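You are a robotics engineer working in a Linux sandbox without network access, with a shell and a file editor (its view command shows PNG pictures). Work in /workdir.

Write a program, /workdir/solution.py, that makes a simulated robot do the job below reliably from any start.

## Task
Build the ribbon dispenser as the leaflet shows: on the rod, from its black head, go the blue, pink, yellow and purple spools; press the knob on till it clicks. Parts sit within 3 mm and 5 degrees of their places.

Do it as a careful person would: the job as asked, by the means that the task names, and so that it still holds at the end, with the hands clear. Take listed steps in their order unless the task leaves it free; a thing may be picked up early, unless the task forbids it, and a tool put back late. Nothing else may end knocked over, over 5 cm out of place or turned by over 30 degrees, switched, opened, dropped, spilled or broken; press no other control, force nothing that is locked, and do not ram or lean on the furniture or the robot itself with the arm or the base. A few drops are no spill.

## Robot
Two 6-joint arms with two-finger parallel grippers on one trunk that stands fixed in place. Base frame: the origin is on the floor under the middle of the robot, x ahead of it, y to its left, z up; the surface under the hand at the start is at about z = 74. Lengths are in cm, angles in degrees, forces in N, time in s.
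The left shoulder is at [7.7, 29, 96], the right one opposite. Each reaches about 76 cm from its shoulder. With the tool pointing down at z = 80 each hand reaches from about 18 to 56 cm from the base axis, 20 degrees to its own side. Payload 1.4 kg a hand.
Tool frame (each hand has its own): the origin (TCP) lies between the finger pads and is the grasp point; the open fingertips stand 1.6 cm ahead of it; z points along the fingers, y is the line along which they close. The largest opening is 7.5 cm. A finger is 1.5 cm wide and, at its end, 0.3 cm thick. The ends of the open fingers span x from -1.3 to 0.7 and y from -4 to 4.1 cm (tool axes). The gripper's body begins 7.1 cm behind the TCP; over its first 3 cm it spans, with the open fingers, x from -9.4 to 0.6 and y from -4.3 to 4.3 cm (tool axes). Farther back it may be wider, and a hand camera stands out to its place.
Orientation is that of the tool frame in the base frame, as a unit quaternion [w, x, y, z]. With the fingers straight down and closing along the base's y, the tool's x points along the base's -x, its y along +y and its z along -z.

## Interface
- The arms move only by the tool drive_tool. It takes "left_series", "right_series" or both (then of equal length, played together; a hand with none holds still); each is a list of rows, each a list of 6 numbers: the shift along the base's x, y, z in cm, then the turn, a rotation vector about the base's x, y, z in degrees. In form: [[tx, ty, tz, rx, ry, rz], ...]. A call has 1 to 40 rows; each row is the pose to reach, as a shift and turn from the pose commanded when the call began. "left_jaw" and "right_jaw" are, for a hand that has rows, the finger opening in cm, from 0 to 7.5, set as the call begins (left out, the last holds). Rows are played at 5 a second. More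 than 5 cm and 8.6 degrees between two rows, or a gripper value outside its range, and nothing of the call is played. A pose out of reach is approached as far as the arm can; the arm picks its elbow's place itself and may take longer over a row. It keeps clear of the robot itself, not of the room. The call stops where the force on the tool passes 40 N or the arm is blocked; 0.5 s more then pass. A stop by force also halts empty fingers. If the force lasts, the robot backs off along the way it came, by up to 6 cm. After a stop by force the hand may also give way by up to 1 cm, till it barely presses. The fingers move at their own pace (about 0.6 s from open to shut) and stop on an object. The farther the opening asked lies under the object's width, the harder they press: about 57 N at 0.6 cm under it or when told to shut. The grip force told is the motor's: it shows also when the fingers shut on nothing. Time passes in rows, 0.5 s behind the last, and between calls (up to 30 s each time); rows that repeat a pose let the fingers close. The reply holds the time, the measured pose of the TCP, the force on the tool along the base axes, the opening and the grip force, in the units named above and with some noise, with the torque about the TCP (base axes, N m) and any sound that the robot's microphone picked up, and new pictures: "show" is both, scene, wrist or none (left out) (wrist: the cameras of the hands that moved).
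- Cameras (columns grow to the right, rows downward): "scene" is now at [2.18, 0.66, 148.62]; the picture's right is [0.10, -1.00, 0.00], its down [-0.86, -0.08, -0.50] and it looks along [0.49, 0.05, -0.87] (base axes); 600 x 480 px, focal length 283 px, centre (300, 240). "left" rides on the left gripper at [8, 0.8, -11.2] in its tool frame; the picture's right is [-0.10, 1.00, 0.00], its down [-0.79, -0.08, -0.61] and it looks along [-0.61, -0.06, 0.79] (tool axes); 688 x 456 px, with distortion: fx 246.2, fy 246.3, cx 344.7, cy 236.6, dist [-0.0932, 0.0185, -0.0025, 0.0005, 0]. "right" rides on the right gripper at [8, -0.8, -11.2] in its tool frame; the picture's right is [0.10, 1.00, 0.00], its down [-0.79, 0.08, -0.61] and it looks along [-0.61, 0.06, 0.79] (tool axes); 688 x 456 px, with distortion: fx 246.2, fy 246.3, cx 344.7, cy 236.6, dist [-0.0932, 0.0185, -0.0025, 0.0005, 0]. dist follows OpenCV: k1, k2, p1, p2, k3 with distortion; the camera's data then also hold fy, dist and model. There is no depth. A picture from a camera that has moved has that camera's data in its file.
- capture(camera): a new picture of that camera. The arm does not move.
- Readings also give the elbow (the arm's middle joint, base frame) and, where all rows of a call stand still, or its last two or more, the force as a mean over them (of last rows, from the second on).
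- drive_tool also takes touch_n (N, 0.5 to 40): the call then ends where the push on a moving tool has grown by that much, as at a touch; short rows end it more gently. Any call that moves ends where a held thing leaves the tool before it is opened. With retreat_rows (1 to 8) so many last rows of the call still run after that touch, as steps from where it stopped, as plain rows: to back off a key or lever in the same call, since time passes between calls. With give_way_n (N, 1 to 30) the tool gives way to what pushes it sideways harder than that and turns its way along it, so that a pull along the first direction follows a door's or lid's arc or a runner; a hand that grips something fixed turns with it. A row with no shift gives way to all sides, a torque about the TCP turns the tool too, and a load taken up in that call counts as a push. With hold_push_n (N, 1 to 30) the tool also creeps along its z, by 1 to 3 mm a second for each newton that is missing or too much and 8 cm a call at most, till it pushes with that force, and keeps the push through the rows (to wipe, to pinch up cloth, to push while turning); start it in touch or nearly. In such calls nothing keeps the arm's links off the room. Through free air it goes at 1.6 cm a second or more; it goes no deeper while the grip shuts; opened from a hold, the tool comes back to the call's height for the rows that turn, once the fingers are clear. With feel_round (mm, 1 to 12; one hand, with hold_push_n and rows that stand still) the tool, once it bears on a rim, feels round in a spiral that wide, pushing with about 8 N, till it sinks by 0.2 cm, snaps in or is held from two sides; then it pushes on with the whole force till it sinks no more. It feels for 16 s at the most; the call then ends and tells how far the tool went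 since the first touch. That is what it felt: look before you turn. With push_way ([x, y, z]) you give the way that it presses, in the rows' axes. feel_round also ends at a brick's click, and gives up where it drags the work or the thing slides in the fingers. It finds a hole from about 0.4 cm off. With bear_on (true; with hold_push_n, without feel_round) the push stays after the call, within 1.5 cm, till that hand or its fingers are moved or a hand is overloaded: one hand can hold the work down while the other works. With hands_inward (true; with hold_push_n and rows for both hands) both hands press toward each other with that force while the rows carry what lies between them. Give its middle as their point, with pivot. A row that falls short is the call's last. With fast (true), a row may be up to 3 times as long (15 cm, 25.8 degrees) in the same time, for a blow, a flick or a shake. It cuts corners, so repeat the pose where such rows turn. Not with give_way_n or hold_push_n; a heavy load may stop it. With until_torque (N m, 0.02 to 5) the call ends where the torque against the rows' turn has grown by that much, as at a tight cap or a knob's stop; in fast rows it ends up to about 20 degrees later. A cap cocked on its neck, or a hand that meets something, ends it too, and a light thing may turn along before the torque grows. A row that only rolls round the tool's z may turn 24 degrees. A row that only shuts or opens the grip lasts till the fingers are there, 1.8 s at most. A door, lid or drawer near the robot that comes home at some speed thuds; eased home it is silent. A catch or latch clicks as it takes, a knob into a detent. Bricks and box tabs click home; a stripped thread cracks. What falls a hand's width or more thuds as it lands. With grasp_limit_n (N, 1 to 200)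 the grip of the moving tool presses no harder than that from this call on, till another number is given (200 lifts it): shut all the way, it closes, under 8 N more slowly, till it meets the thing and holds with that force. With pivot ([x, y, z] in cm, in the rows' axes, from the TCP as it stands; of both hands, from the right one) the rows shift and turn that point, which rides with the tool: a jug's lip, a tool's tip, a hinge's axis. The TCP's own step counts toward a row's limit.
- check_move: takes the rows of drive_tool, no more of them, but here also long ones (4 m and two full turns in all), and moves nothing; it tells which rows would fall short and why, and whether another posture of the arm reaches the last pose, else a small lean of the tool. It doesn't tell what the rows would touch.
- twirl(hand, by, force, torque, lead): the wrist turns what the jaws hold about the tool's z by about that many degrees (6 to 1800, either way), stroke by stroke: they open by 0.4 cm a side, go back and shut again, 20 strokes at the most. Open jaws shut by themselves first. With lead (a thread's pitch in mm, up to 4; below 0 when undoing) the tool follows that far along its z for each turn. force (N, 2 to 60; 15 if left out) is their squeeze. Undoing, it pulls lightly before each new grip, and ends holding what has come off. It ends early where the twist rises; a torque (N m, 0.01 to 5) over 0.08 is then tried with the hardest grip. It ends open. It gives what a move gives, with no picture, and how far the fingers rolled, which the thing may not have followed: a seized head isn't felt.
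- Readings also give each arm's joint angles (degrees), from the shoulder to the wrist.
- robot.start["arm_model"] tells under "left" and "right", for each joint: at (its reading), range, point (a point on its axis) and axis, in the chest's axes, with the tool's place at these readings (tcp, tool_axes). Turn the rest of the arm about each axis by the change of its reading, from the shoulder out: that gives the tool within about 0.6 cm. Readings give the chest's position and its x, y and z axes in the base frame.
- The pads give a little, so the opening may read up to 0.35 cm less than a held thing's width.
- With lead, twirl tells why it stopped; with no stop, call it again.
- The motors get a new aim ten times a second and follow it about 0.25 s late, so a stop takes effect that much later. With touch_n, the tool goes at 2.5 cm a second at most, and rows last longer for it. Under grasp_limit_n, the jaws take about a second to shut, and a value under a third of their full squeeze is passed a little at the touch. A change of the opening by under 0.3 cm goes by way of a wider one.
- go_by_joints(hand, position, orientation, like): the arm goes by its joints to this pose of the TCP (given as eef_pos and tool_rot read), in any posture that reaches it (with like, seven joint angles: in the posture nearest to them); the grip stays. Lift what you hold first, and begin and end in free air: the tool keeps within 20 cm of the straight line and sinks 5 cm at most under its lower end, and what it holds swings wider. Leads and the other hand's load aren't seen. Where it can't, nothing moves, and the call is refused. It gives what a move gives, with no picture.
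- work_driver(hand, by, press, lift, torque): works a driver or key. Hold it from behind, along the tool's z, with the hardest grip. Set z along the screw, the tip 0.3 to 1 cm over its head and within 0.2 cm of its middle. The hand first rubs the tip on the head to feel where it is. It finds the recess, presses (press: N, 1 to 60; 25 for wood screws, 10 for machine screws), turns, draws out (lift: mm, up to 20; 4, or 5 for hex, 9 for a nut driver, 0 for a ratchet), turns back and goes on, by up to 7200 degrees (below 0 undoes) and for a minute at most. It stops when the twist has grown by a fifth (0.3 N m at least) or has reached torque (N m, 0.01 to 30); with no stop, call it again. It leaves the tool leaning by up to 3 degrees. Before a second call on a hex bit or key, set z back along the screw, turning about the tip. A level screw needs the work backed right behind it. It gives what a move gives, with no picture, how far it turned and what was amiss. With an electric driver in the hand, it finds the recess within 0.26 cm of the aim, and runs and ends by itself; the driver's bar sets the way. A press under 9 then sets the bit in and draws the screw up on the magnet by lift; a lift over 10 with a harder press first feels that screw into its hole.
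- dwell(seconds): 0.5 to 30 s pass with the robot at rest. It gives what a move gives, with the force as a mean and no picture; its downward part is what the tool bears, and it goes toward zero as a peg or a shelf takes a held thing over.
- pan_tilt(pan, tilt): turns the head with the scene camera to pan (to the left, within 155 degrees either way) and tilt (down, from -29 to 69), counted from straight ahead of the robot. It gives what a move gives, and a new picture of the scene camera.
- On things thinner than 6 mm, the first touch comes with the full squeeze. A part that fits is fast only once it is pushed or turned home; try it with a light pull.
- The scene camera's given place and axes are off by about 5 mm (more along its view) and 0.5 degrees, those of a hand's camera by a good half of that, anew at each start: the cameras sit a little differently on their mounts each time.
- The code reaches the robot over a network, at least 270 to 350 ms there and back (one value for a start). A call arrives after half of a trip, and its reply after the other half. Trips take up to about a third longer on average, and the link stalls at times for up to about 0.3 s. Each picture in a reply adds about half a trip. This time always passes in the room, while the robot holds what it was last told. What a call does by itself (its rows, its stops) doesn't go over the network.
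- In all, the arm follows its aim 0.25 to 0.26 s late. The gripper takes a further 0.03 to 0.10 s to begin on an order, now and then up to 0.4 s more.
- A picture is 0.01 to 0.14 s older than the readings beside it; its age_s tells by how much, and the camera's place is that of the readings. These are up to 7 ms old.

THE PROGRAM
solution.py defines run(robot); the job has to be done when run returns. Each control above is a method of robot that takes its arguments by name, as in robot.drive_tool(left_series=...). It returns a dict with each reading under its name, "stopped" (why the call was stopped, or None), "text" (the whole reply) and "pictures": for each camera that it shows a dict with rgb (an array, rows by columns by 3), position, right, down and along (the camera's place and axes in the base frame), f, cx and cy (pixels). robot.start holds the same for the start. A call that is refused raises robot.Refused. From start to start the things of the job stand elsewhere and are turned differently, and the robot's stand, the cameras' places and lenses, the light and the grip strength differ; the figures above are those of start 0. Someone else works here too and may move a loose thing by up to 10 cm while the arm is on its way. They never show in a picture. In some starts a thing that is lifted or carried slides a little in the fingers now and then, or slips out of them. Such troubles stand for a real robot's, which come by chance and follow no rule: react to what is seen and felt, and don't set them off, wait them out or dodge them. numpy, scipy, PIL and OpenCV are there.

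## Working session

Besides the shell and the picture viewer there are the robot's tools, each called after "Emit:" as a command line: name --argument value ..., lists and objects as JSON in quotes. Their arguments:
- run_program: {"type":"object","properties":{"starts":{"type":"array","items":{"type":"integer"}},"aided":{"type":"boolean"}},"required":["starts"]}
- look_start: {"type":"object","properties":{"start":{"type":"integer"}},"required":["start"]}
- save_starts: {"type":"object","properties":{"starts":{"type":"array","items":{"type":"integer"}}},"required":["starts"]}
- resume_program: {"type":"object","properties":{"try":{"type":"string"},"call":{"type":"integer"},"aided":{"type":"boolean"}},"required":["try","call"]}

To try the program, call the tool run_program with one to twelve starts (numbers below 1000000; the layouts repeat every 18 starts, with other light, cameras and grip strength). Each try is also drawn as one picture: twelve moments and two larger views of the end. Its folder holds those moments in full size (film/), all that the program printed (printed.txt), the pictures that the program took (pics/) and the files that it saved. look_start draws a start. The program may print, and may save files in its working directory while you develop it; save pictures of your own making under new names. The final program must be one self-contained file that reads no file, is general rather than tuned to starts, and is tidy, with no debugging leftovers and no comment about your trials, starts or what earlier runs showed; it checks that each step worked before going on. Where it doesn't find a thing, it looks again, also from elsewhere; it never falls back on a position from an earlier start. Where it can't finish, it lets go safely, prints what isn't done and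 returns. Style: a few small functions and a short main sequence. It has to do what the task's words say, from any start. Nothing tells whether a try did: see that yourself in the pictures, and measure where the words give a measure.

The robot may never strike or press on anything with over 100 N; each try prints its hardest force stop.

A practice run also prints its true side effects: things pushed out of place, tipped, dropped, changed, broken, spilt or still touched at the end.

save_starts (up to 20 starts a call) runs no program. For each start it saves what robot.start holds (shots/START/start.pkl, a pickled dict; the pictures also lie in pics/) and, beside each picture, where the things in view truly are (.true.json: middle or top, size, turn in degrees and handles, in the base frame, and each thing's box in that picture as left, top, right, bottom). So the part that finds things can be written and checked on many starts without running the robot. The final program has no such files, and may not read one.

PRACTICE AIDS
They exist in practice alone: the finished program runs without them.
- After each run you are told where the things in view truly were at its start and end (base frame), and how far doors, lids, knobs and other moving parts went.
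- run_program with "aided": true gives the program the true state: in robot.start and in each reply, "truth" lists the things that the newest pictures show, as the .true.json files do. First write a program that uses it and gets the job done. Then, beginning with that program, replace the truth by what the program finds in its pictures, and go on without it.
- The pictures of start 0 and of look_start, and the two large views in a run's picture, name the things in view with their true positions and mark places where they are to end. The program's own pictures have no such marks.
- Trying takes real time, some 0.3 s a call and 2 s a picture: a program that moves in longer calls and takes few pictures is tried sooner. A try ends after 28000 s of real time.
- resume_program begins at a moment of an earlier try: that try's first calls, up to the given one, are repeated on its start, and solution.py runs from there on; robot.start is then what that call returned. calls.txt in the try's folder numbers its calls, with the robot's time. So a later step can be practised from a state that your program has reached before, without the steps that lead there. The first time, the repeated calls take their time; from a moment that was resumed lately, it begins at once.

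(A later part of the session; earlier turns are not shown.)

Emit:
run_program --starts '[3007,3010,3011,3012,3013,3015,3017,3018,3019,3020,3021,3022]'

```text
start 3007: the program ran to its end; ended at 1453 s after 425 calls; force stops 0; side effects: none; picture: runs/048_start3007/film.png
truly, at the start (base frame, cm): dispenser upright middle [55.0, 6.5, 80.0], turned -90.0 degrees; dispenser upright middle [55.0, 12.5, 80.0], turned -90.0 degrees; blue ribbon spool middle [56.0, -35.0, 75.9], turned -90.0 degrees; pink ribbon spool middle [47.5, -26.0, 75.9], turned -90.0 degrees; yellow ribbon spool middle [56.0, -26.0, 75.9], turned -90.0 degrees; purple ribbon spool middle [47.5, -35.0, 75.9], turned -90.0 degrees; steel spool rod middle [45.7, 13.1, 76.6], turned 0.0 degrees; dispenser handle middle [45.5, -8.0, 75.2], turned -90.0 degrees; red rod knob middle [45.5, -20.0, 75.5], turned -90.0 degrees; red napkin middle [46.4, -59.5, 75.7], its own corners [[52.9, -49.8, 74.5], [48.7, -56.4, 74.0], [38.7, -69.0, 74.1], [50.9, -58.3, 77.8]], 28% lying open; ribbon project board middle [51.5, -10.0, 75.5], turned -90.0 degrees; dispenser base middle [55.0, -10.0, 76.1], turned -90.0 degrees
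truly, at the end (base frame, cm): dispenser upright middle [55.0, -16.1, 80.6], turned -90.0 degrees; dispenser upright middle [55.0, -3.9, 80.6], turned -90.0 degrees; blue ribbon spool middle [55.0, -5.7, 79.7], turned -180.0 degrees; pink ribbon spool middle [55.0, -8.6, 79.7], turned 0.0 degrees; yellow ribbon spool middle [55.0, -11.4, 79.7], turned 0.0 degrees; purple ribbon spool middle [55.0, -14.1, 79.7], turned 0.0 degrees; steel spool rod middle [55.0, -9.7, 79.6], turned 0.0 degrees; dispenser handle middle [55.1, -10.0, 85.0], turned -90.0 degrees; red rod knob middle [55.0, -17.6, 79.6], turned -180.0 degrees; red napkin middle [46.4, -59.5, 75.7], its own corners [[52.9, -49.8, 74.5], [48.7, -56.4, 74.0], [38.7, -69.0, 74.1], [50.9, -58.3, 77.8]], 28% lying open
set_spool: the blue spool slipped out of the fingers
set_spool: the blue spool slipped out of the fingers
set_knob: the knob is no longer where it was
The dispenser is built.

start 3010: the program ran to its end; ended at 1146 s after 357 calls; force stops 0; side effects: none; picture: runs/048_start3010/film.png
truly, at the start (base frame, cm): dispenser upright middle [45.0, 21.5, 80.0], turned -90.0 degrees; dispenser upright middle [45.0, 27.5, 80.0], turned -90.0 degrees; blue ribbon spool middle [46.0, -20.0, 75.9], turned -90.0 degrees; pink ribbon spool middle [37.5, -11.0, 75.9], turned -90.0 degrees; yellow ribbon spool middle [46.0, -11.0, 75.9], turned -90.0 degrees; purple ribbon spool middle [37.5, -20.0, 75.9], turned -90.0 degrees; steel spool rod middle [35.7, 28.2, 76.6], turned 0.0 degrees; dispenser handle middle [35.5, 7.0, 75.2], turned -90.0 degrees; red rod knob middle [35.5, -5.0, 75.5], turned -90.0 degrees; red napkin middle [36.4, -44.5, 75.7], its own corners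 [[43.0, -34.7, 74.5], [38.7, -41.4, 74.0], [28.8, -54.0, 74.1], [40.9, -43.3, 77.8]], 28% lying open; ribbon project board middle [41.5, 5.0, 75.5], turned -90.0 degrees; dispenser base middle [45.0, 5.0, 76.1], turned -90.0 degrees; folded cream t-shirt middle [57.3, -44.3, 77.1], turned -89.0 degrees; folded cream t-shirt middle [56.7, -43.7, 75.0], turned -91.0 degrees; dispenser leaflet middle [67.1, 4.0, 87.3], turned -93.0 degrees
truly, at the end (base frame, cm): dispenser upright middle [45.0, -1.1, 80.6], turned -90.0 degrees; dispenser upright middle [45.0, 11.1, 80.6], turned -90.0 degrees; blue ribbon spool middle [45.0, 9.2, 79.7], turned 0.0 degrees; pink ribbon spool middle [45.0, 6.5, 79.7], turned 180.0 degrees; yellow ribbon spool middle [45.0, 3.6, 79.7], turned 0.0 degrees; purple ribbon spool middle [45.0, 0.8, 79.7], turned 0.0 degrees; steel spool rod middle [45.0, 5.4, 79.6], turned 0.0 degrees; dispenser handle middle [44.9, 5.1, 85.0], turned -90.0 degrees; red rod knob middle [45.0, -2.5, 79.6], turned 180.0 degrees; red napkin middle [36.4, -44.5, 75.7], its own corners [[43.0, -34.7, 74.5], [38.7, -41.4, 74.0], [28.8, -54.0, 74.1], [40.9, -43.3, 77.8]], 28% lying open; folded cream t-shirt middle [57.3, -44.3, 77.1], turned -89.0 degrees; folded cream t-shirt middle [56.7, -43.7, 75.0], turned -91.0 degrees
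The dispenser is built.

start 3011: the program ran to its end; ended at 1241 s after 376 calls; force stops 0; side effects: none; picture: runs/048_start3011/film.png
truly, at the start (base frame, cm): dispenser upright middle [55.0, 21.5, 80.0], turned -90.0 degrees; dispenser upright middle [55.0, 27.5, 80.0], turned -90.0 degrees; blue ribbon spool middle [56.0, -20.0, 75.9], turned -90.0 degrees; pink ribbon spool middle [47.5, -11.0, 75.9], turned -90.0 degrees; yellow ribbon spool middle [56.0, -11.0, 75.9], turned -90.0 degrees; purple ribbon spool middle [47.5, -20.0, 75.9], turned -90.0 degrees; steel spool rod middle [45.7, 28.1, 76.6], turned 0.0 degrees; dispenser handle middle [45.5, 7.0, 75.2], turned -90.0 degrees; red rod knob middle [45.5, -5.0, 75.5], turned -90.0 degrees; red napkin middle [46.4, -44.5, 75.7], its own corners [[52.9, -34.8, 74.5], [48.7, -41.4, 74.0], [38.7, -54.0, 74.1], [50.9, -43.3, 77.8]], 28% lying open
truly, at the end (base frame, cm): dispenser upright middle [55.0, -1.1, 80.6], turned -90.0 degrees; dispenser upright middle [55.0, 11.1, 80.6], turned -90.0 degrees; blue ribbon spool middle [55.0, 9.1, 79.7], turned 0.0 degrees; pink ribbon spool middle [55.0, 6.3, 79.7], turned 0.0 degrees; yellow ribbon spool middle [55.0, 3.6, 79.7], turned 0.0 degrees; purple ribbon spool middle [55.0, 0.8, 79.7], turned 0.0 degrees; steel spool rod middle [54.9, 5.4, 79.6], turned 0.0 degrees; dispenser handle middle [55.1, 4.9, 85.0], turned -90.0 degrees; red rod knob middle [54.9, -2.5, 79.6], turned 180.0 degrees; red napkin middle [46.4, -44.5, 75.7], its own corners [[52.9, -34.8, 74.5], [48.7, -41.4, 74.0], [38.7, -54.0, 74.1], [50.9, -43.3, 77.8]], 28% lying open
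The dispenser is built.

start 3012: the program ran to its end; ended at 1352 s after 387 calls; force stops 0; side effects: none; picture: runs/048_start3012/film.png
truly, at the start (base frame, cm): dispenser upright middle [40.0, 21.5, 80.0], turned -90.0 degrees; dispenser upright middle [40.0, 27.5, 80.0], turned -90.0 degrees; blue ribbon spool middle [41.0, -20.0, 75.9], turned -90.0 degrees; pink ribbon spool middle [32.5, -11.0, 75.9], turned -90.0 degrees; yellow ribbon spool middle [41.0, -11.0, 75.9], turned -90.0 degrees; purple ribbon spool middle [32.5, -20.0, 75.9], turned -90.0 degrees; steel spool rod middle [30.7, 28.1, 76.6], turned 0.0 degrees; dispenser handle middle [30.5, 7.0, 75.2], turned -90.0 degrees; red rod knob middle [30.5, -5.0, 75.5], turned -90.0 degrees; dispenser base middle [40.0, 5.0, 76.1], turned -90.0 degrees; ribbon project board middle [36.5, 5.0, 75.5], turned -90.0 degrees; dispenser leaflet middle [59.9, 4.7, 87.3], turned -93.0 degrees; red napkin middle [31.4, -44.5, 75.7], its own corners [[37.9, -34.8, 74.5], [33.7, -41.4, 74.0], [23.7, -54.0, 74.1], [35.9, -43.3, 77.8]], 28% lying open
truly, at the end (base frame, cm): dispenser upright middle [40.0, -1.1, 80.6], turned -90.0 degrees; dispenser upright middle [40.0, 11.1, 80.6], turned -90.0 degrees; blue ribbon spool middle [40.0, 9.1, 79.7], turned 0.0 degrees; pink ribbon spool middle [40.0, 6.4, 79.7], turned 0.0 degrees; yellow ribbon spool middle [40.0, 3.6, 79.7], turned 0.0 degrees; purple ribbon spool middle [40.0, 0.8, 79.7], turned 0.0 degrees; steel spool rod middle [40.1, 5.4, 79.6], turned 0.0 degrees; dispenser handle middle [40.0, 5.1, 85.0], turned -90.0 degrees; red rod knob middle [40.0, -2.5, 79.6], turned 0.0 degrees; red napkin middle [31.4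, -44.5, 75.7], its own corners [[37.9, -34.8, 74.5], [33.7, -41.4, 74.0], [23.7, -54.0, 74.1], [35.9, -43.3, 77.8]], 28% lying open; folded cream t-shirt middle [52.3, -44.3, 77.1], turned -89.0 degrees; folded cream t-shirt middle [51.6, -43.8, 75.0], turned -91.0 degrees; ribbon project board middle [36.5, 5.0, 75.5], turned -90.0 degrees
set_spool: the pink spool is no longer where it was
set_spool: the purple spool slipped out of the fingers
set_handle: the handle slipped out of the fingers
The dispenser is built.

start 3013: the program ran to its end; ended at 1227 s after 360 calls; force stops 0; side effects: none; picture: runs/048_start3013/film.png
truly, at the start (base frame, cm): dispenser upright middle [50.0, 26.5, 80.0], turned -90.0 degrees; dispenser upright middle [50.0, 32.5, 80.0], turned -90.0 degrees; blue ribbon spool middle [51.0, -15.0, 75.9], turned -90.0 degrees; pink ribbon spool middle [42.5, -6.0, 75.9], turned -90.0 degrees; yellow ribbon spool middle [51.0, -6.0, 75.9], turned -90.0 degrees; purple ribbon spool middle [42.5, -15.0, 75.9], turned -90.0 degrees; steel spool rod middle [40.7, 33.1, 76.6], turned 0.0 degrees; dispenser handle middle [40.5, 12.0, 75.2], turned -90.0 degrees; red rod knob middle [40.5, 0.0, 75.5], turned -90.0 degrees; red napkin middle [41.4, -39.5, 75.7], its own corners [[48.0, -29.8, 74.5], [43.7, -36.4, 74.0], [33.7, -49.0, 74.1], [45.9, -38.3, 77.8]], 28% lying open; ribbon project board middle [46.5, 10.0, 75.5], turned -90.0 degrees; dispenser base middle [50.0, 10.0, 76.1], turned -90.0 degrees; folded cream t-shirt middle [62.3, -39.3, 77.1], turned -89.0 degrees; folded cream t-shirt middle [61.7, -38.8, 75.0], turned -91.0 degrees; dispenser leaflet middle [73.5, 17.7, 87.3], turned -87.0 degrees
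truly, at the end (base frame, cm): dispenser upright middle [50.1, 3.9, 80.6], turned -90.0 degrees; dispenser upright middle [50.0, 16.1, 80.6], turned -90.0 degrees; blue ribbon spool middle [50.0, 14.1, 79.7], turned 0.0 degrees; pink ribbon spool middle [50.0, 11.4, 79.7], turned 0.0 degrees; yellow ribbon spool middle [50.0, 8.5, 79.7], turned 0.0 degrees; purple ribbon spool middle [50.0, 5.8, 79.7], turned 0.0 degrees; steel spool rod middle [50.1, 10.3, 79.6], turned 0.0 degrees; dispenser handle middle [50.0, 10.0, 85.0], turned 91.0 degrees; red rod knob middle [50.1, 2.4, 79.6], turned -180.0 degrees; red napkin middle [41.4, -39.5, 75.7], its own corners [[48.0, -29.8, 74.5], [43.7, -36.4, 74.0], [33.7, -49.0, 74.1], [45.9, -38.3, 77.8]], 28% lying open; folded cream t-shirt middle [62.3, -39.3, 77.1], turned -89.0 degrees; folded cream t-shirt middle [61.7, -38.8, 75.0], turned -91.0 degrees; ribbon project board middle [46.5, 10.0, 75.5], turned -90.0 degrees
The dispenser is built.

start 3015: the program ran to its end; ended at 1433 s after 441 calls; force stops 0; side effects: none; picture: runs/048_start3015/film.png
truly, at the start (base frame, cm): dispenser upright middle [50.0, 21.5, 80.0], turned -90.0 degrees; dispenser upright middle [50.0, 27.5, 80.0], turned -90.0 degrees; blue ribbon spool middle [51.0, -20.0, 75.9], turned -90.0 degrees; pink ribbon spool middle [42.5, -11.0, 75.9], turned -90.0 degrees; yellow ribbon spool middle [51.0, -11.0, 75.9], turned -90.0 degrees; purple ribbon spool middle [42.5, -20.0, 75.9], turned -90.0 degrees; steel spool rod middle [40.7, 28.1, 76.6], turned 0.0 degrees; dispenser handle middle [40.5, 7.0, 75.2], turned -90.0 degrees; red rod knob middle [40.5, -5.0, 75.5], turned -90.0 degrees; ribbon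 project board middle [46.5, 5.0, 75.5], turned -90.0 degrees; dispenser base middle [50.0, 5.0, 76.1], turned -90.0 degrees; red napkin middle [41.4, -44.5, 75.7], its own corners [[47.9, -34.8, 74.5], [43.7, -41.4, 74.0], [33.7, -54.0, 74.1], [45.9, -43.3, 77.8]], 28% lying open; dispenser leaflet middle [71.3, 9.3, 87.3], turned -91.0 degrees
truly, at the end (base frame, cm): dispenser upright middle [50.0, -1.1, 80.6], turned -91.0 degrees; dispenser upright middle [50.1, 11.1, 80.6], turned -91.0 degrees; blue ribbon spool middle [50.1, 9.2, 79.7], turned -1.0 degrees; pink ribbon spool middle [50.1, 6.5, 79.7], turned -1.0 degrees; yellow ribbon spool middle [50.0, 3.7, 79.7], turned -1.0 degrees; purple ribbon spool middle [50.0, 0.8, 79.7], turned -1.0 degrees; steel spool rod middle [50.1, 5.4, 79.6], turned -1.0 degrees; dispenser handle middle [50.0, 5.0, 85.0], turned -91.0 degrees; red rod knob middle [49.9, -2.5, 79.6], turned 179.0 degrees; red napkin middle [41.4, -44.5, 75.7], its own corners [[47.9, -34.8, 74.5], [43.7, -41.4, 74.0], [33.7, -54.0, 74.1], [45.9, -43.3, 77.8]], 28% lying open; folded cream t-shirt middle [62.3, -44.3, 77.1], turned -89.0 degrees; folded cream t-shirt middle [61.6, -43.8, 75.0], turned -91.0 degrees
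set_upright: the upright does not go into its slot
set_upright: the upright is not where it should be
The dispenser is built.

start 3017: the program ran to its end; ended at 1199 s after 338 calls; force stops 0; side effects: none; picture: runs/048_start3017/film.png
truly, at the start (base frame, cm): dispenser upright middle [50.0, 26.5, 80.0], turned -90.0 degrees; dispenser upright middle [50.0, 32.5, 80.0], turned -90.0 degrees; blue ribbon spool middle [51.0, -15.0, 75.9], turned -90.0 degrees; pink ribbon spool middle [42.5, -6.0, 75.9], turned -90.0 degrees; yellow ribbon spool middle [51.0, -6.0, 75.9], turned -90.0 degrees; purple ribbon spool middle [42.5, -15.0, 75.9], turned -90.0 degrees; steel spool rod middle [40.7, 33.2, 76.6], turned 0.0 degrees; dispenser handle middle [40.5, 12.0, 75.2], turned -90.0 degrees; red rod knob middle [40.5, 0.0, 75.5], turned -90.0 degrees; red napkin middle [41.4, -39.5, 75.7], its own corners [[48.0, -29.7, 74.5], [43.7, -36.4, 74.0], [33.8, -49.0, 74.1], [45.9, -38.3, 77.8]], 28% lying open; ribbon project board middle [46.5, 10.0, 75.5], turned -90.0 degrees; dispenser base middle [50.0, 10.0, 76.1], turned -90.0 degrees; dispenser leaflet middle [70.0, 21.0, 87.3], turned -90.0 degrees; folded cream t-shirt middle [62.3, -39.3, 77.1], turned -89.0 degrees; folded cream t-shirt middle [61.7, -38.7, 75.0], turned -91.0 degrees
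truly, at the end (base frame, cm): dispenser upright middle [50.0, 3.9, 80.6], turned -90.0 degrees; dispenser upright middle [50.0, 16.1, 80.6], turned -90.0 degrees; blue ribbon spool middle [50.0, 14.1, 79.7], turned 0.0 degrees; pink ribbon spool middle [50.0, 11.5, 79.7], turned 0.0 degrees; yellow ribbon spool middle [50.0, 8.6, 79.7], turned 0.0 degrees; purple ribbon spool middle [50.0, 5.9, 79.7], turned 0.0 degrees; steel spool rod middle [50.0, 10.4, 79.6], turned 0.0 degrees; dispenser handle middle [49.9, 10.1, 85.0], turned -90.0 degrees; red rod knob middle [50.0, 2.5, 79.6], turned 180.0 degrees; red napkin middle [41.4, -39.5, 75.7], its own corners [[48.0, -29.7, 74.5], [43.7, -36.4, 74.0], [33.8, -49.0, 74.1], [45.9, -38.3, 77.8]], 28% lying open; folded cream t-shirt middle [62.3, -39.3, 77.1], turned -89.0 degrees; folded cream t-shirt middle [61.7, -38.7, 75.0], turned -91.0 degrees; ribbon project board middle [46.5, 10.0, 75.5], turned -90.0 degrees
The dispenser is built.

start 3018: the program ran to its end; ended at 1776 s after 506 calls; force stops 0; side effects: none; picture: runs/048_start3018/film.png
truly, at the start (base frame, cm): dispenser upright middle [50.0, 16.5, 80.0], turned -90.0 degrees; dispenser upright middle [50.0, 22.5, 80.0], turned -90.0 degrees; blue ribbon spool middle [51.0, -25.0, 75.9], turned -90.0 degrees; pink ribbon spool middle [42.5, -16.0, 75.9], turned -90.0 degrees; yellow ribbon spool middle [51.0, -16.0, 75.9], turned -90.0 degrees; purple ribbon spool middle [42.5, -25.0, 75.9], turned -90.0 degrees; steel spool rod middle [40.7, 23.1, 76.6], turned 0.0 degrees; dispenser handle middle [40.5, 2.0, 75.2], turned -90.0 degrees; red rod knob middle [40.5, -10.0, 75.5], turned -90.0 degrees; red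 napkin middle [41.4, -49.5, 75.7], its own corners [[47.9, -39.8, 74.5], [43.7, -46.4, 74.0], [33.7, -59.0, 74.1], [45.9, -48.3, 77.8]], 28% lying open; folded cream t-shirt middle [62.3, -49.3, 77.1], turned -89.0 degrees; folded cream t-shirt middle [61.6, -48.8, 75.0], turned -91.0 degrees
truly, at the end (base frame, cm): dispenser upright middle [49.9, -6.1, 80.6], turned -91.0 degrees; dispenser upright middle [50.1, 6.1, 80.6], turned -90.0 degrees; blue ribbon spool middle [50.0, 4.2, 79.7], turned -1.0 degrees; pink ribbon spool middle [50.0, 1.3, 79.7], turned -1.0 degrees; yellow ribbon spool middle [49.9, -1.4, 79.7], turned -1.0 degrees; purple ribbon spool middle [49.9, -4.1, 79.7], turned 179.0 degrees; steel spool rod middle [49.9, 0.4, 79.6], turned -1.0 degrees; dispenser handle middle [50.0, 0.0, 85.0], turned -91.0 degrees; red rod knob middle [49.8, -7.5, 79.6], turned 179.0 degrees; red napkin middle [41.4, -49.5, 75.7], its own corners [[47.9, -39.8, 74.5], [43.7, -46.4, 74.0], [33.7, -59.0, 74.1], [45.9, -48.3, 77.8]], 28% lying open; folded cream t-shirt middle [62.3, -49.3, 77.1], turned -89.0 degrees; folded cream t-shirt middle [61.6, -48.8, 75.0], turned -91.0 degrees
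set_upright: the upright does not go into its slot
set_upright: the upright slipped out of the fingers
set_upright: the upright slipped out of the fingers
set_upright: the upright slipped out of the fingers
set_spool: the purple spool slipped out of the fingers
The dispenser is built.

start 3019: the program ran to its end; ended at 1110 s after 336 calls; force stops 0; side effects: none; picture: runs/048_start3019/film.png
truly, at the start (base frame, cm): dispenser upright middle [40.0, 26.5, 80.0], turned -90.0 degrees; dispenser upright middle [40.0, 32.5, 80.0], turned -90.0 degrees; blue ribbon spool middle [41.0, -15.0, 75.9], turned -90.0 degrees; pink ribbon spool middle [32.5, -6.0, 75.9], turned -90.0 degrees; yellow ribbon spool middle [41.0, -6.0, 75.9], turned -90.0 degrees; purple ribbon spool middle [32.5, -15.0, 75.9], turned -90.0 degrees; steel spool rod middle [30.7, 33.1, 76.6], turned 0.0 degrees; dispenser handle middle [21.3, 22.6, 74.6], turned 86.0 degrees; red rod knob middle [30.5, 0.0, 75.5], turned -90.0 degrees; dispenser base middle [40.0, 10.0, 76.1], turned -90.0 degrees; ribbon project board middle [36.5, 10.0, 75.5], turned -90.0 degrees; dispenser leaflet middle [62.2, 1.8, 87.3], turned -93.0 degrees; red napkin middle [31.4, -39.5, 75.7], its own corners [[38.0, -29.8, 74.5], [33.7, -36.4, 74.0], [23.7, -49.0, 74.1], [35.9, -38.3, 77.8]], 28% lying open
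truly, at the end (base frame, cm): dispenser upright middle [40.0, 3.9, 80.6], turned -90.0 degrees; dispenser upright middle [40.0, 16.1, 80.6], turned -90.0 degrees; blue ribbon spool middle [40.0, 14.2, 79.7], turned 0.0 degrees; pink ribbon spool middle [40.0, 11.3, 79.7], turned 0.0 degrees; yellow ribbon spool middle [40.0, 8.7, 79.7], turned 0.0 degrees; purple ribbon spool middle [40.0, 5.8, 79.7], turned 0.0 degrees; steel spool rod middle [40.0, 10.3, 79.6], turned 0.0 degrees; dispenser handle middle [40.0, 10.1, 85.0], turned -90.0 degrees; red rod knob middle [40.0, 2.4, 79.6], turned 180.0 degrees; red napkin middle [31.4, -39.5, 75.7], its own corners [[38.0, -29.8, 74.5], [33.7, -36.4, 74.0], [23.7, -49.0, 74.1], [35.9, -38.3, 77.8]], 28% lying open; folded cream t-shirt middle [52.3, -39.3, 77.1], turned -89.0 degrees; folded cream t-shirt middle [51.7, -38.8, 75.0], turned -91.0 degrees; ribbon project board middle [36.5, 10.0, 75.5], turned -90.0 degrees; dispenser base middle [40.0, 10.0, 76.1], turned -90.0 degrees
The dispenser is built.

start 3020: the program ran to its end; ended at 1556 s after 456 calls; force stops 1, the hardest at 47 N; side effects: none; picture: runs/048_start3020/film.png
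truly, at the start (base frame, cm): dispenser upright middle [55.0, 21.5, 80.0], turned -90.0 degrees; dispenser upright middle [55.0, 27.5, 80.0], turned -90.0 degrees; blue ribbon spool middle [56.0, -20.0, 75.9], turned -90.0 degrees; pink ribbon spool middle [47.5, -11.0, 75.9], turned -90.0 degrees; yellow ribbon spool middle [56.0, -11.0, 75.9], turned -90.0 degrees; purple ribbon spool middle [47.5, -20.0, 75.9], turned -90.0 degrees; steel spool rod middle [45.7, 28.1, 76.6], turned 0.0 degrees; dispenser handle middle [45.5, 7.0, 75.2], turned -90.0 degrees; red rod knob middle [45.5, -5.0, 75.5], turned -90.0 degrees; red napkin middle [46.4, -44.5, 75.7], its own corners [[52.9, -34.8, 74.5], [48.7, -41.4, 74.0], [38.7, -54.0, 74.1], [50.9, -43.3, 77.8]], 28% lying open; ribbon project board middle [51.5, 5.0, 75.5], turned -90.0 degrees; dispenser base middle [55.0, 5.0, 76.1], turned -90.0 degrees
truly, at the end (base frame, cm): dispenser upright middle [55.0, -1.1, 80.6], turned -91.0 degrees; dispenser upright middle [55.0, 11.1, 80.6], turned -90.0 degrees; blue ribbon spool middle [55.0, 9.2, 79.7], turned 0.0 degrees; pink ribbon spool middle [55.0, 6.5, 79.7], turned 0.0 degrees; yellow ribbon spool middle [55.0, 3.7, 79.7], turned 180.0 degrees; purple ribbon spool middle [55.0, 0.9, 79.7], turned 0.0 degrees; steel spool rod middle [55.0, 5.4, 79.6], turned -1.0 degrees; dispenser handle middle [55.0, 5.0, 85.0], turned -90.0 degrees; red rod knob middle [54.9, -2.5, 79.6], turned -1.0 degrees; red napkin middle [46.4, -44.5, 75.7], its own corners [[52.9, -34.8, 74.5], [48.7, -41.4, 74.0], [38.7, -54.0, 74.1], [50.9, -43.3, 77.8]], 28% lying open
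set_spool: the right arm was stopped
set_spool: the yellow spool is no longer where it was
set_spool: the right camera does not show what it should
set_spool: the purple spool is no longer where it was
The dispenser is built.

start 3021: the program ran to its end; ended at 1277 s after 394 calls; force stops 1, the hardest at 40 N; side effects: none; picture: runs/048_start3021/film.png
truly, at the start (base frame, cm): dispenser upright middle [55.0, 21.5, 80.0], turned -90.0 degrees; dispenser upright middle [55.0, 27.5, 80.0], turned -90.0 degrees; blue ribbon spool middle [56.0, -20.0, 75.9], turned -90.0 degrees; pink ribbon spool middle [47.5, -11.0, 75.9], turned -90.0 degrees; yellow ribbon spool middle [56.0, -11.0, 75.9], turned -90.0 degrees; purple ribbon spool middle [47.5, -20.0, 75.9], turned -90.0 degrees; steel spool rod middle [45.7, 28.1, 76.6], turned 0.0 degrees; dispenser handle middle [45.5, 7.0, 75.2], turned -90.0 degrees; red rod knob middle [45.5, -5.0, 75.5], turned -90.0 degrees; red napkin middle [46.4, -44.5, 75.7], its own corners [[52.9, -34.8, 74.5], [48.7, -41.4, 74.0], [38.7, -54.0, 74.1], [50.9, -43.3, 77.8]], 28% lying open; ribbon project board middle [51.5, 5.0, 75.5], turned -90.0 degrees; dispenser base middle [55.0, 5.0, 76.1], turned -90.0 degrees; folded cream t-shirt middle [67.3, -44.3, 77.1], turned -89.0 degrees
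truly, at the end (base frame, cm): dispenser upright middle [55.0, -1.1, 80.6], turned -90.0 degrees; dispenser upright middle [55.1, 11.1, 80.6], turned -90.0 degrees; blue ribbon spool middle [55.0, 9.1, 79.7], turned 0.0 degrees; pink ribbon spool middle [55.0, 6.3, 79.7], turned 0.0 degrees; yellow ribbon spool middle [55.0, 3.5, 79.7], turned 0.0 degrees; purple ribbon spool middle [55.0, 0.8, 79.7], turned 0.0 degrees; steel spool rod middle [55.0, 5.3, 79.6], turned 0.0 degrees; dispenser handle middle [55.1, 5.0, 85.0], turned -90.0 degrees; red rod knob middle [55.0, -2.6, 79.6], turned 180.0 degrees; red napkin middle [46.4, -44.5, 75.7], its own corners [[52.9, -34.8, 74.5], [48.7, -41.4, 74.0], [38.7, -54.0, 74.1], [50.9, -43.3, 77.8]], 28% lying open
look_over: the left arm was stopped
The dispenser is built.

start 3022: the program ran to its end; ended at 1212 s after 365 calls; force stops 0; side effects: none; picture: runs/048_start3022/film.png
truly, at the start (base frame, cm): dispenser upright middle [50.0, 21.5, 80.0], turned -90.0 degrees; dispenser upright middle [50.0, 27.5, 80.0], turned -90.0 degrees; blue ribbon spool middle [51.0, -20.0, 75.9], turned -90.0 degrees; pink ribbon spool middle [42.5, -11.0, 75.9], turned -90.0 degrees; yellow ribbon spool middle [51.0, -11.0, 75.9], turned -90.0 degrees; purple ribbon spool middle [42.5, -20.0, 75.9], turned -90.0 degrees; steel spool rod middle [40.7, 28.1, 76.6], turned 0.0 degrees; dispenser handle middle [40.5, 7.0, 75.2], turned -90.0 degrees; red rod knob middle [40.5, -5.0, 75.5], turned -90.0 degrees; red napkin middle [41.4, -44.5, 75.7], its own corners [[47.9, -34.8, 74.5], [43.7, -41.4, 74.0], [33.7, -54.0, 74.1], [45.9, -43.3, 77.8]], 28% lying open; folded cream t-shirt middle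 [62.3, -44.3, 77.1], turned -89.0 degrees; folded cream t-shirt middle [61.6, -43.8, 75.0], turned -91.0 degrees
truly, at the end (base frame, cm): dispenser upright middle [50.0, -1.1, 80.6], turned -90.0 degrees; dispenser upright middle [50.0, 11.1, 80.6], turned -90.0 degrees; blue ribbon spool middle [50.0, 9.1, 79.7], turned 0.0 degrees; pink ribbon spool middle [50.0, 6.5, 79.7], turned 0.0 degrees; yellow ribbon spool middle [50.0, 3.6, 79.7], turned 0.0 degrees; purple ribbon spool middle [50.0, 0.8, 79.7], turned 0.0 degrees; steel spool rod middle [50.1, 5.4, 79.6], turned 0.0 degrees; dispenser handle middle [50.0, 5.1, 85.0], turned -90.0 degrees; red rod knob middle [50.0, -2.5, 79.6], turned 180.0 degrees; red napkin middle [41.4, -44.5, 75.7], its own corners [[47.9, -34.8, 74.5], [43.7, -41.4, 74.0], [33.7, -54.0, 74.1], [45.9, -43.3, 77.8]], 28% lying open; folded cream t-shirt middle [62.3, -44.3, 77.1], turned -89.0 degrees; folded cream t-shirt middle [61.6, -43.8, 75.0], turned -91.0 degrees
The dispenser is built.
```

View /workdir/runs/048_start3020/film.png

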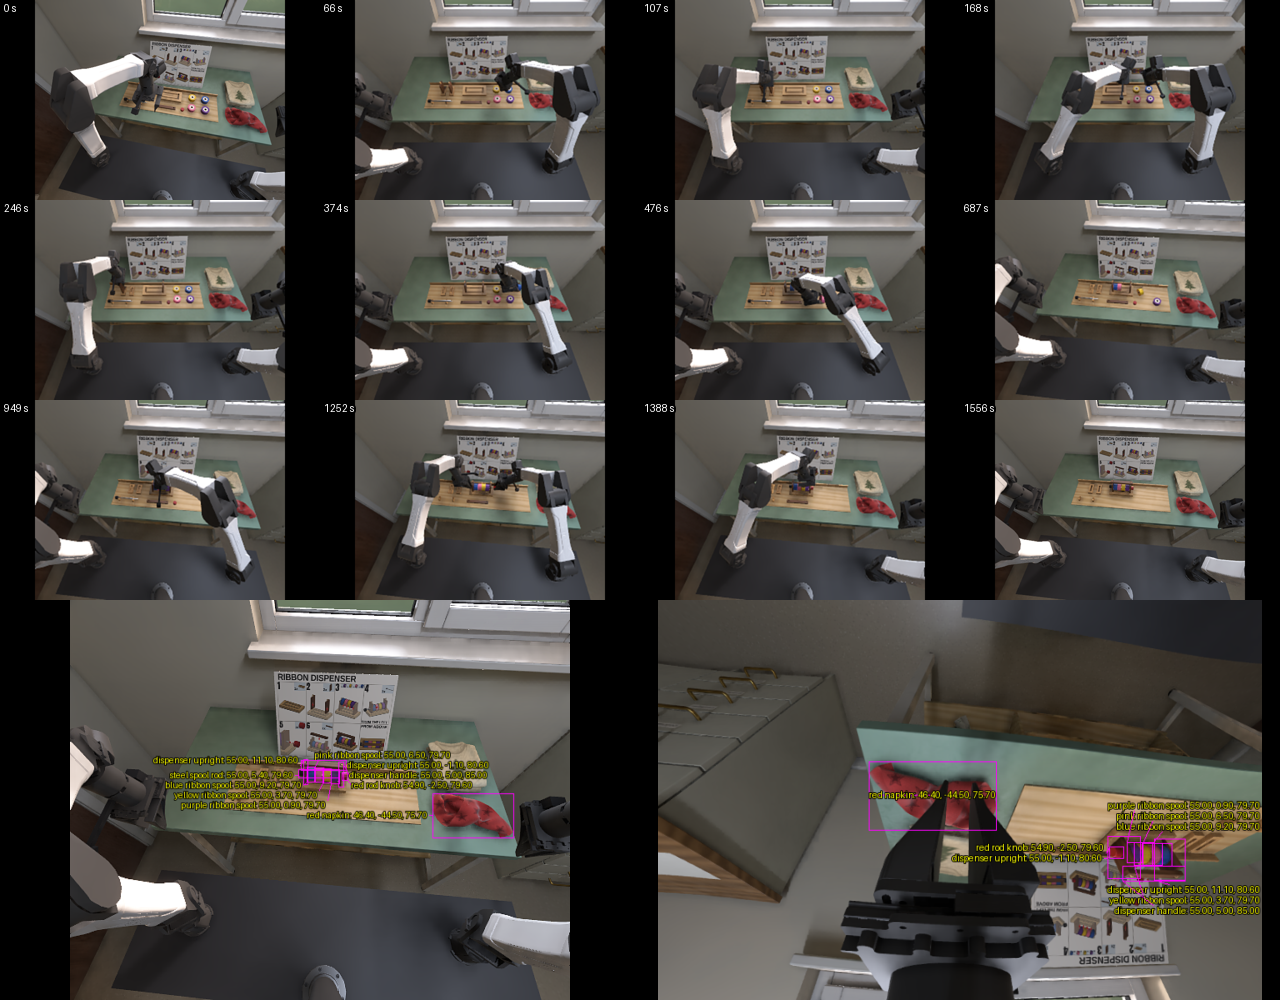

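View /workdir/runs/048_start3021/film.png

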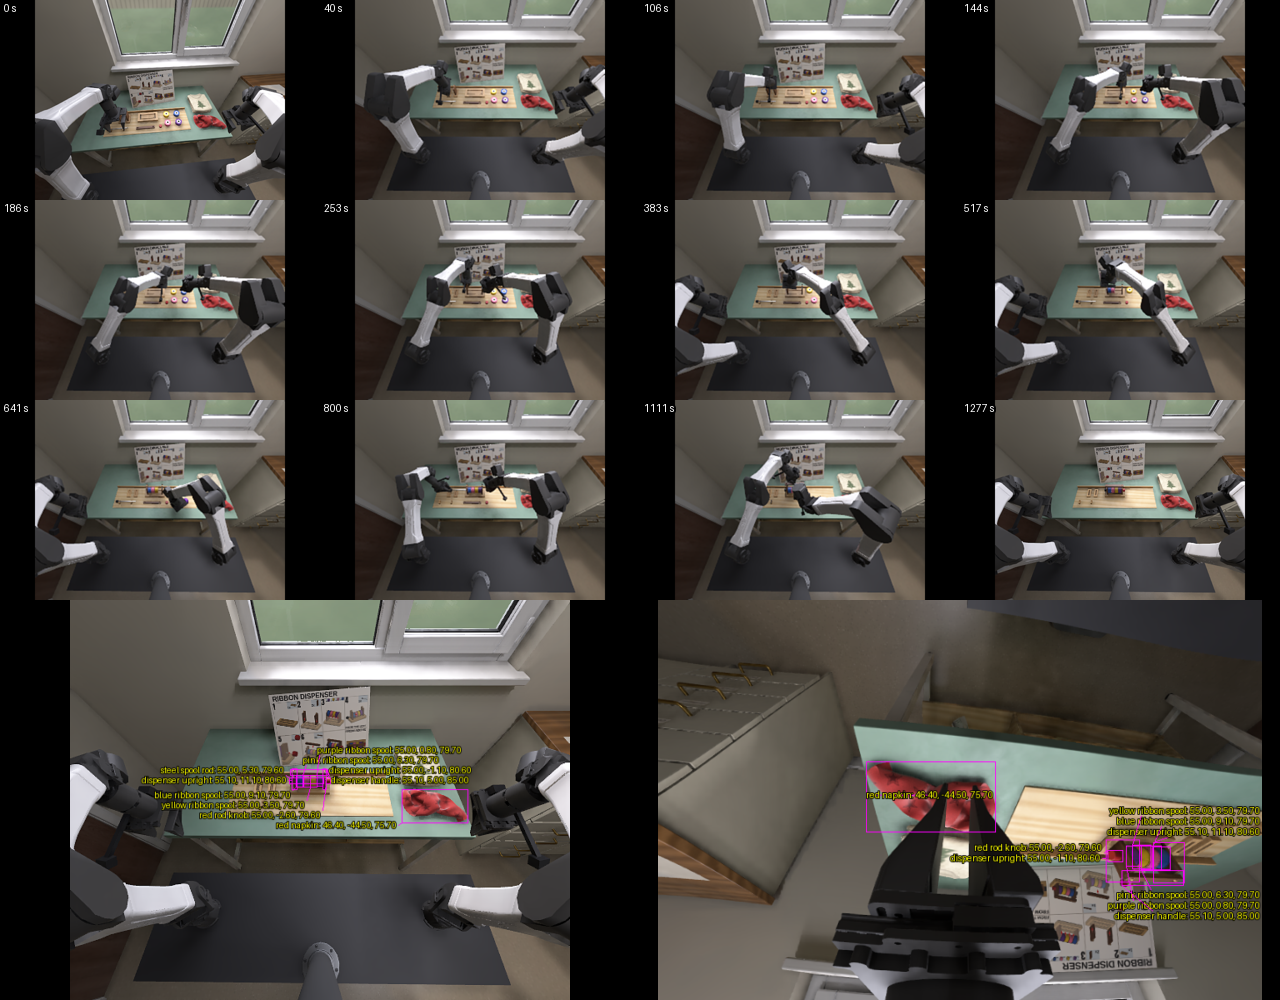

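View /workdir/runs/048_start3018/film.png

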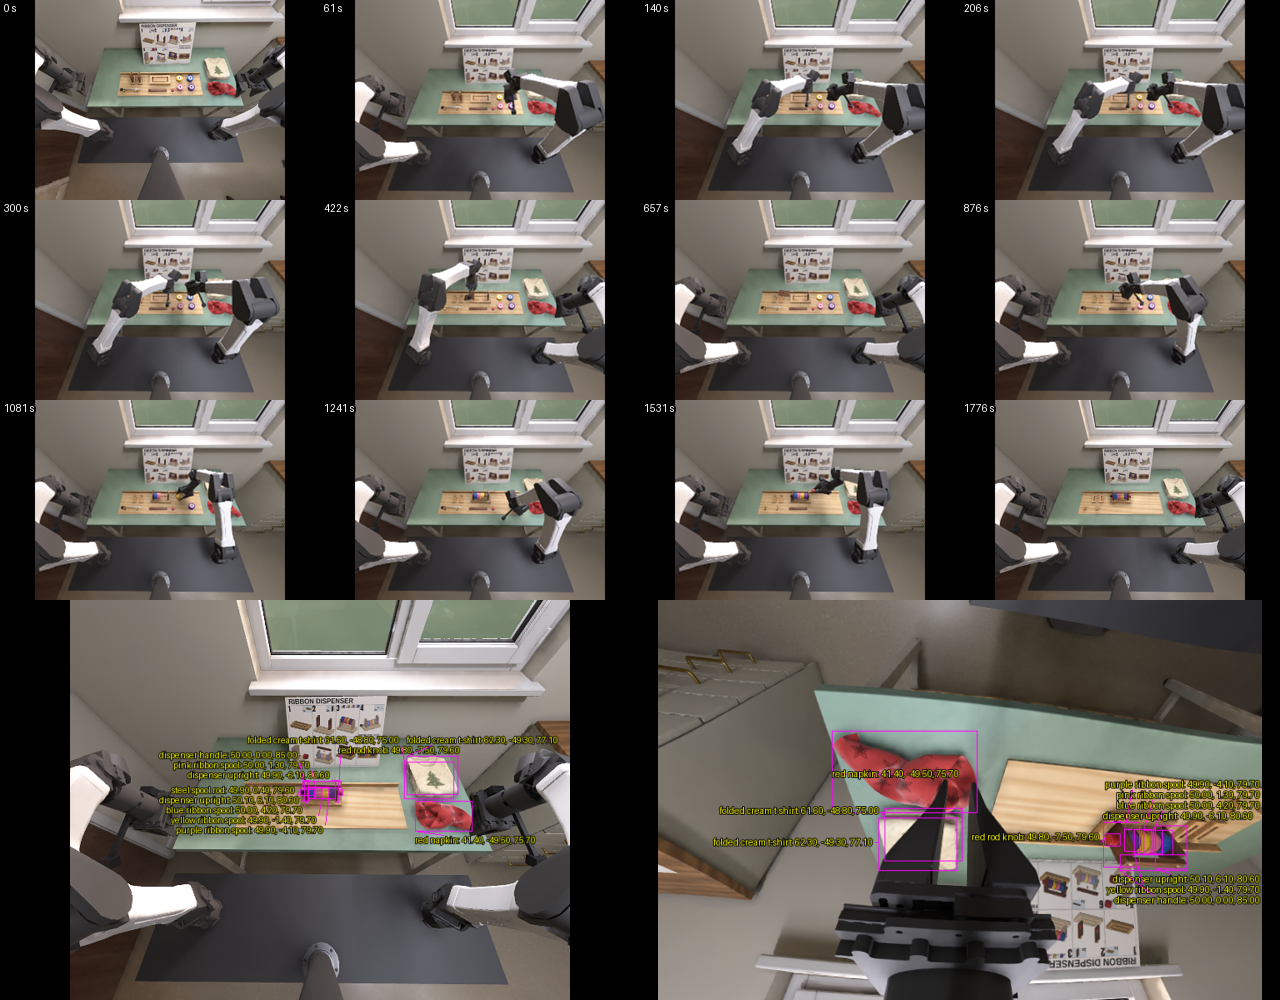

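```bash
cd /workdir; cmp solution.py runs/048_start3022/solution.py && echo same; for r in runs/048_*; do echo $r; grep -vE "^[0-9]+ [0-9.]+ s (drive_tool|capture|pan_tilt)$" $r/calls.txt | cut -c1-220; done; ls runs/048_start3020/pics | wc -l; ls runs/048_start3020/pics | head -8;  ls runs/048_start3020/film
```

```text
same
runs/048_start3007
runs/048_start3010
runs/048_start3011
runs/048_start3012
runs/048_start3013
runs/048_start3015
runs/048_start3017
runs/048_start3018
runs/048_start3019
runs/048_start3020
runs/048_start3021
runs/048_start3022
310
000_left.json
000_left.png
000_right.json
000_right.png
000_scene.json
000_scene.png
004_scene.json
004_scene.png
00_0s.png
01_66s.png
02_107s.png
03_168s.png
04_246s.png
05_374s.png
06_476s.png
07_687s.png
08_949s.png
09_1252s.png
10_1388s.png
11_1556s.png
```

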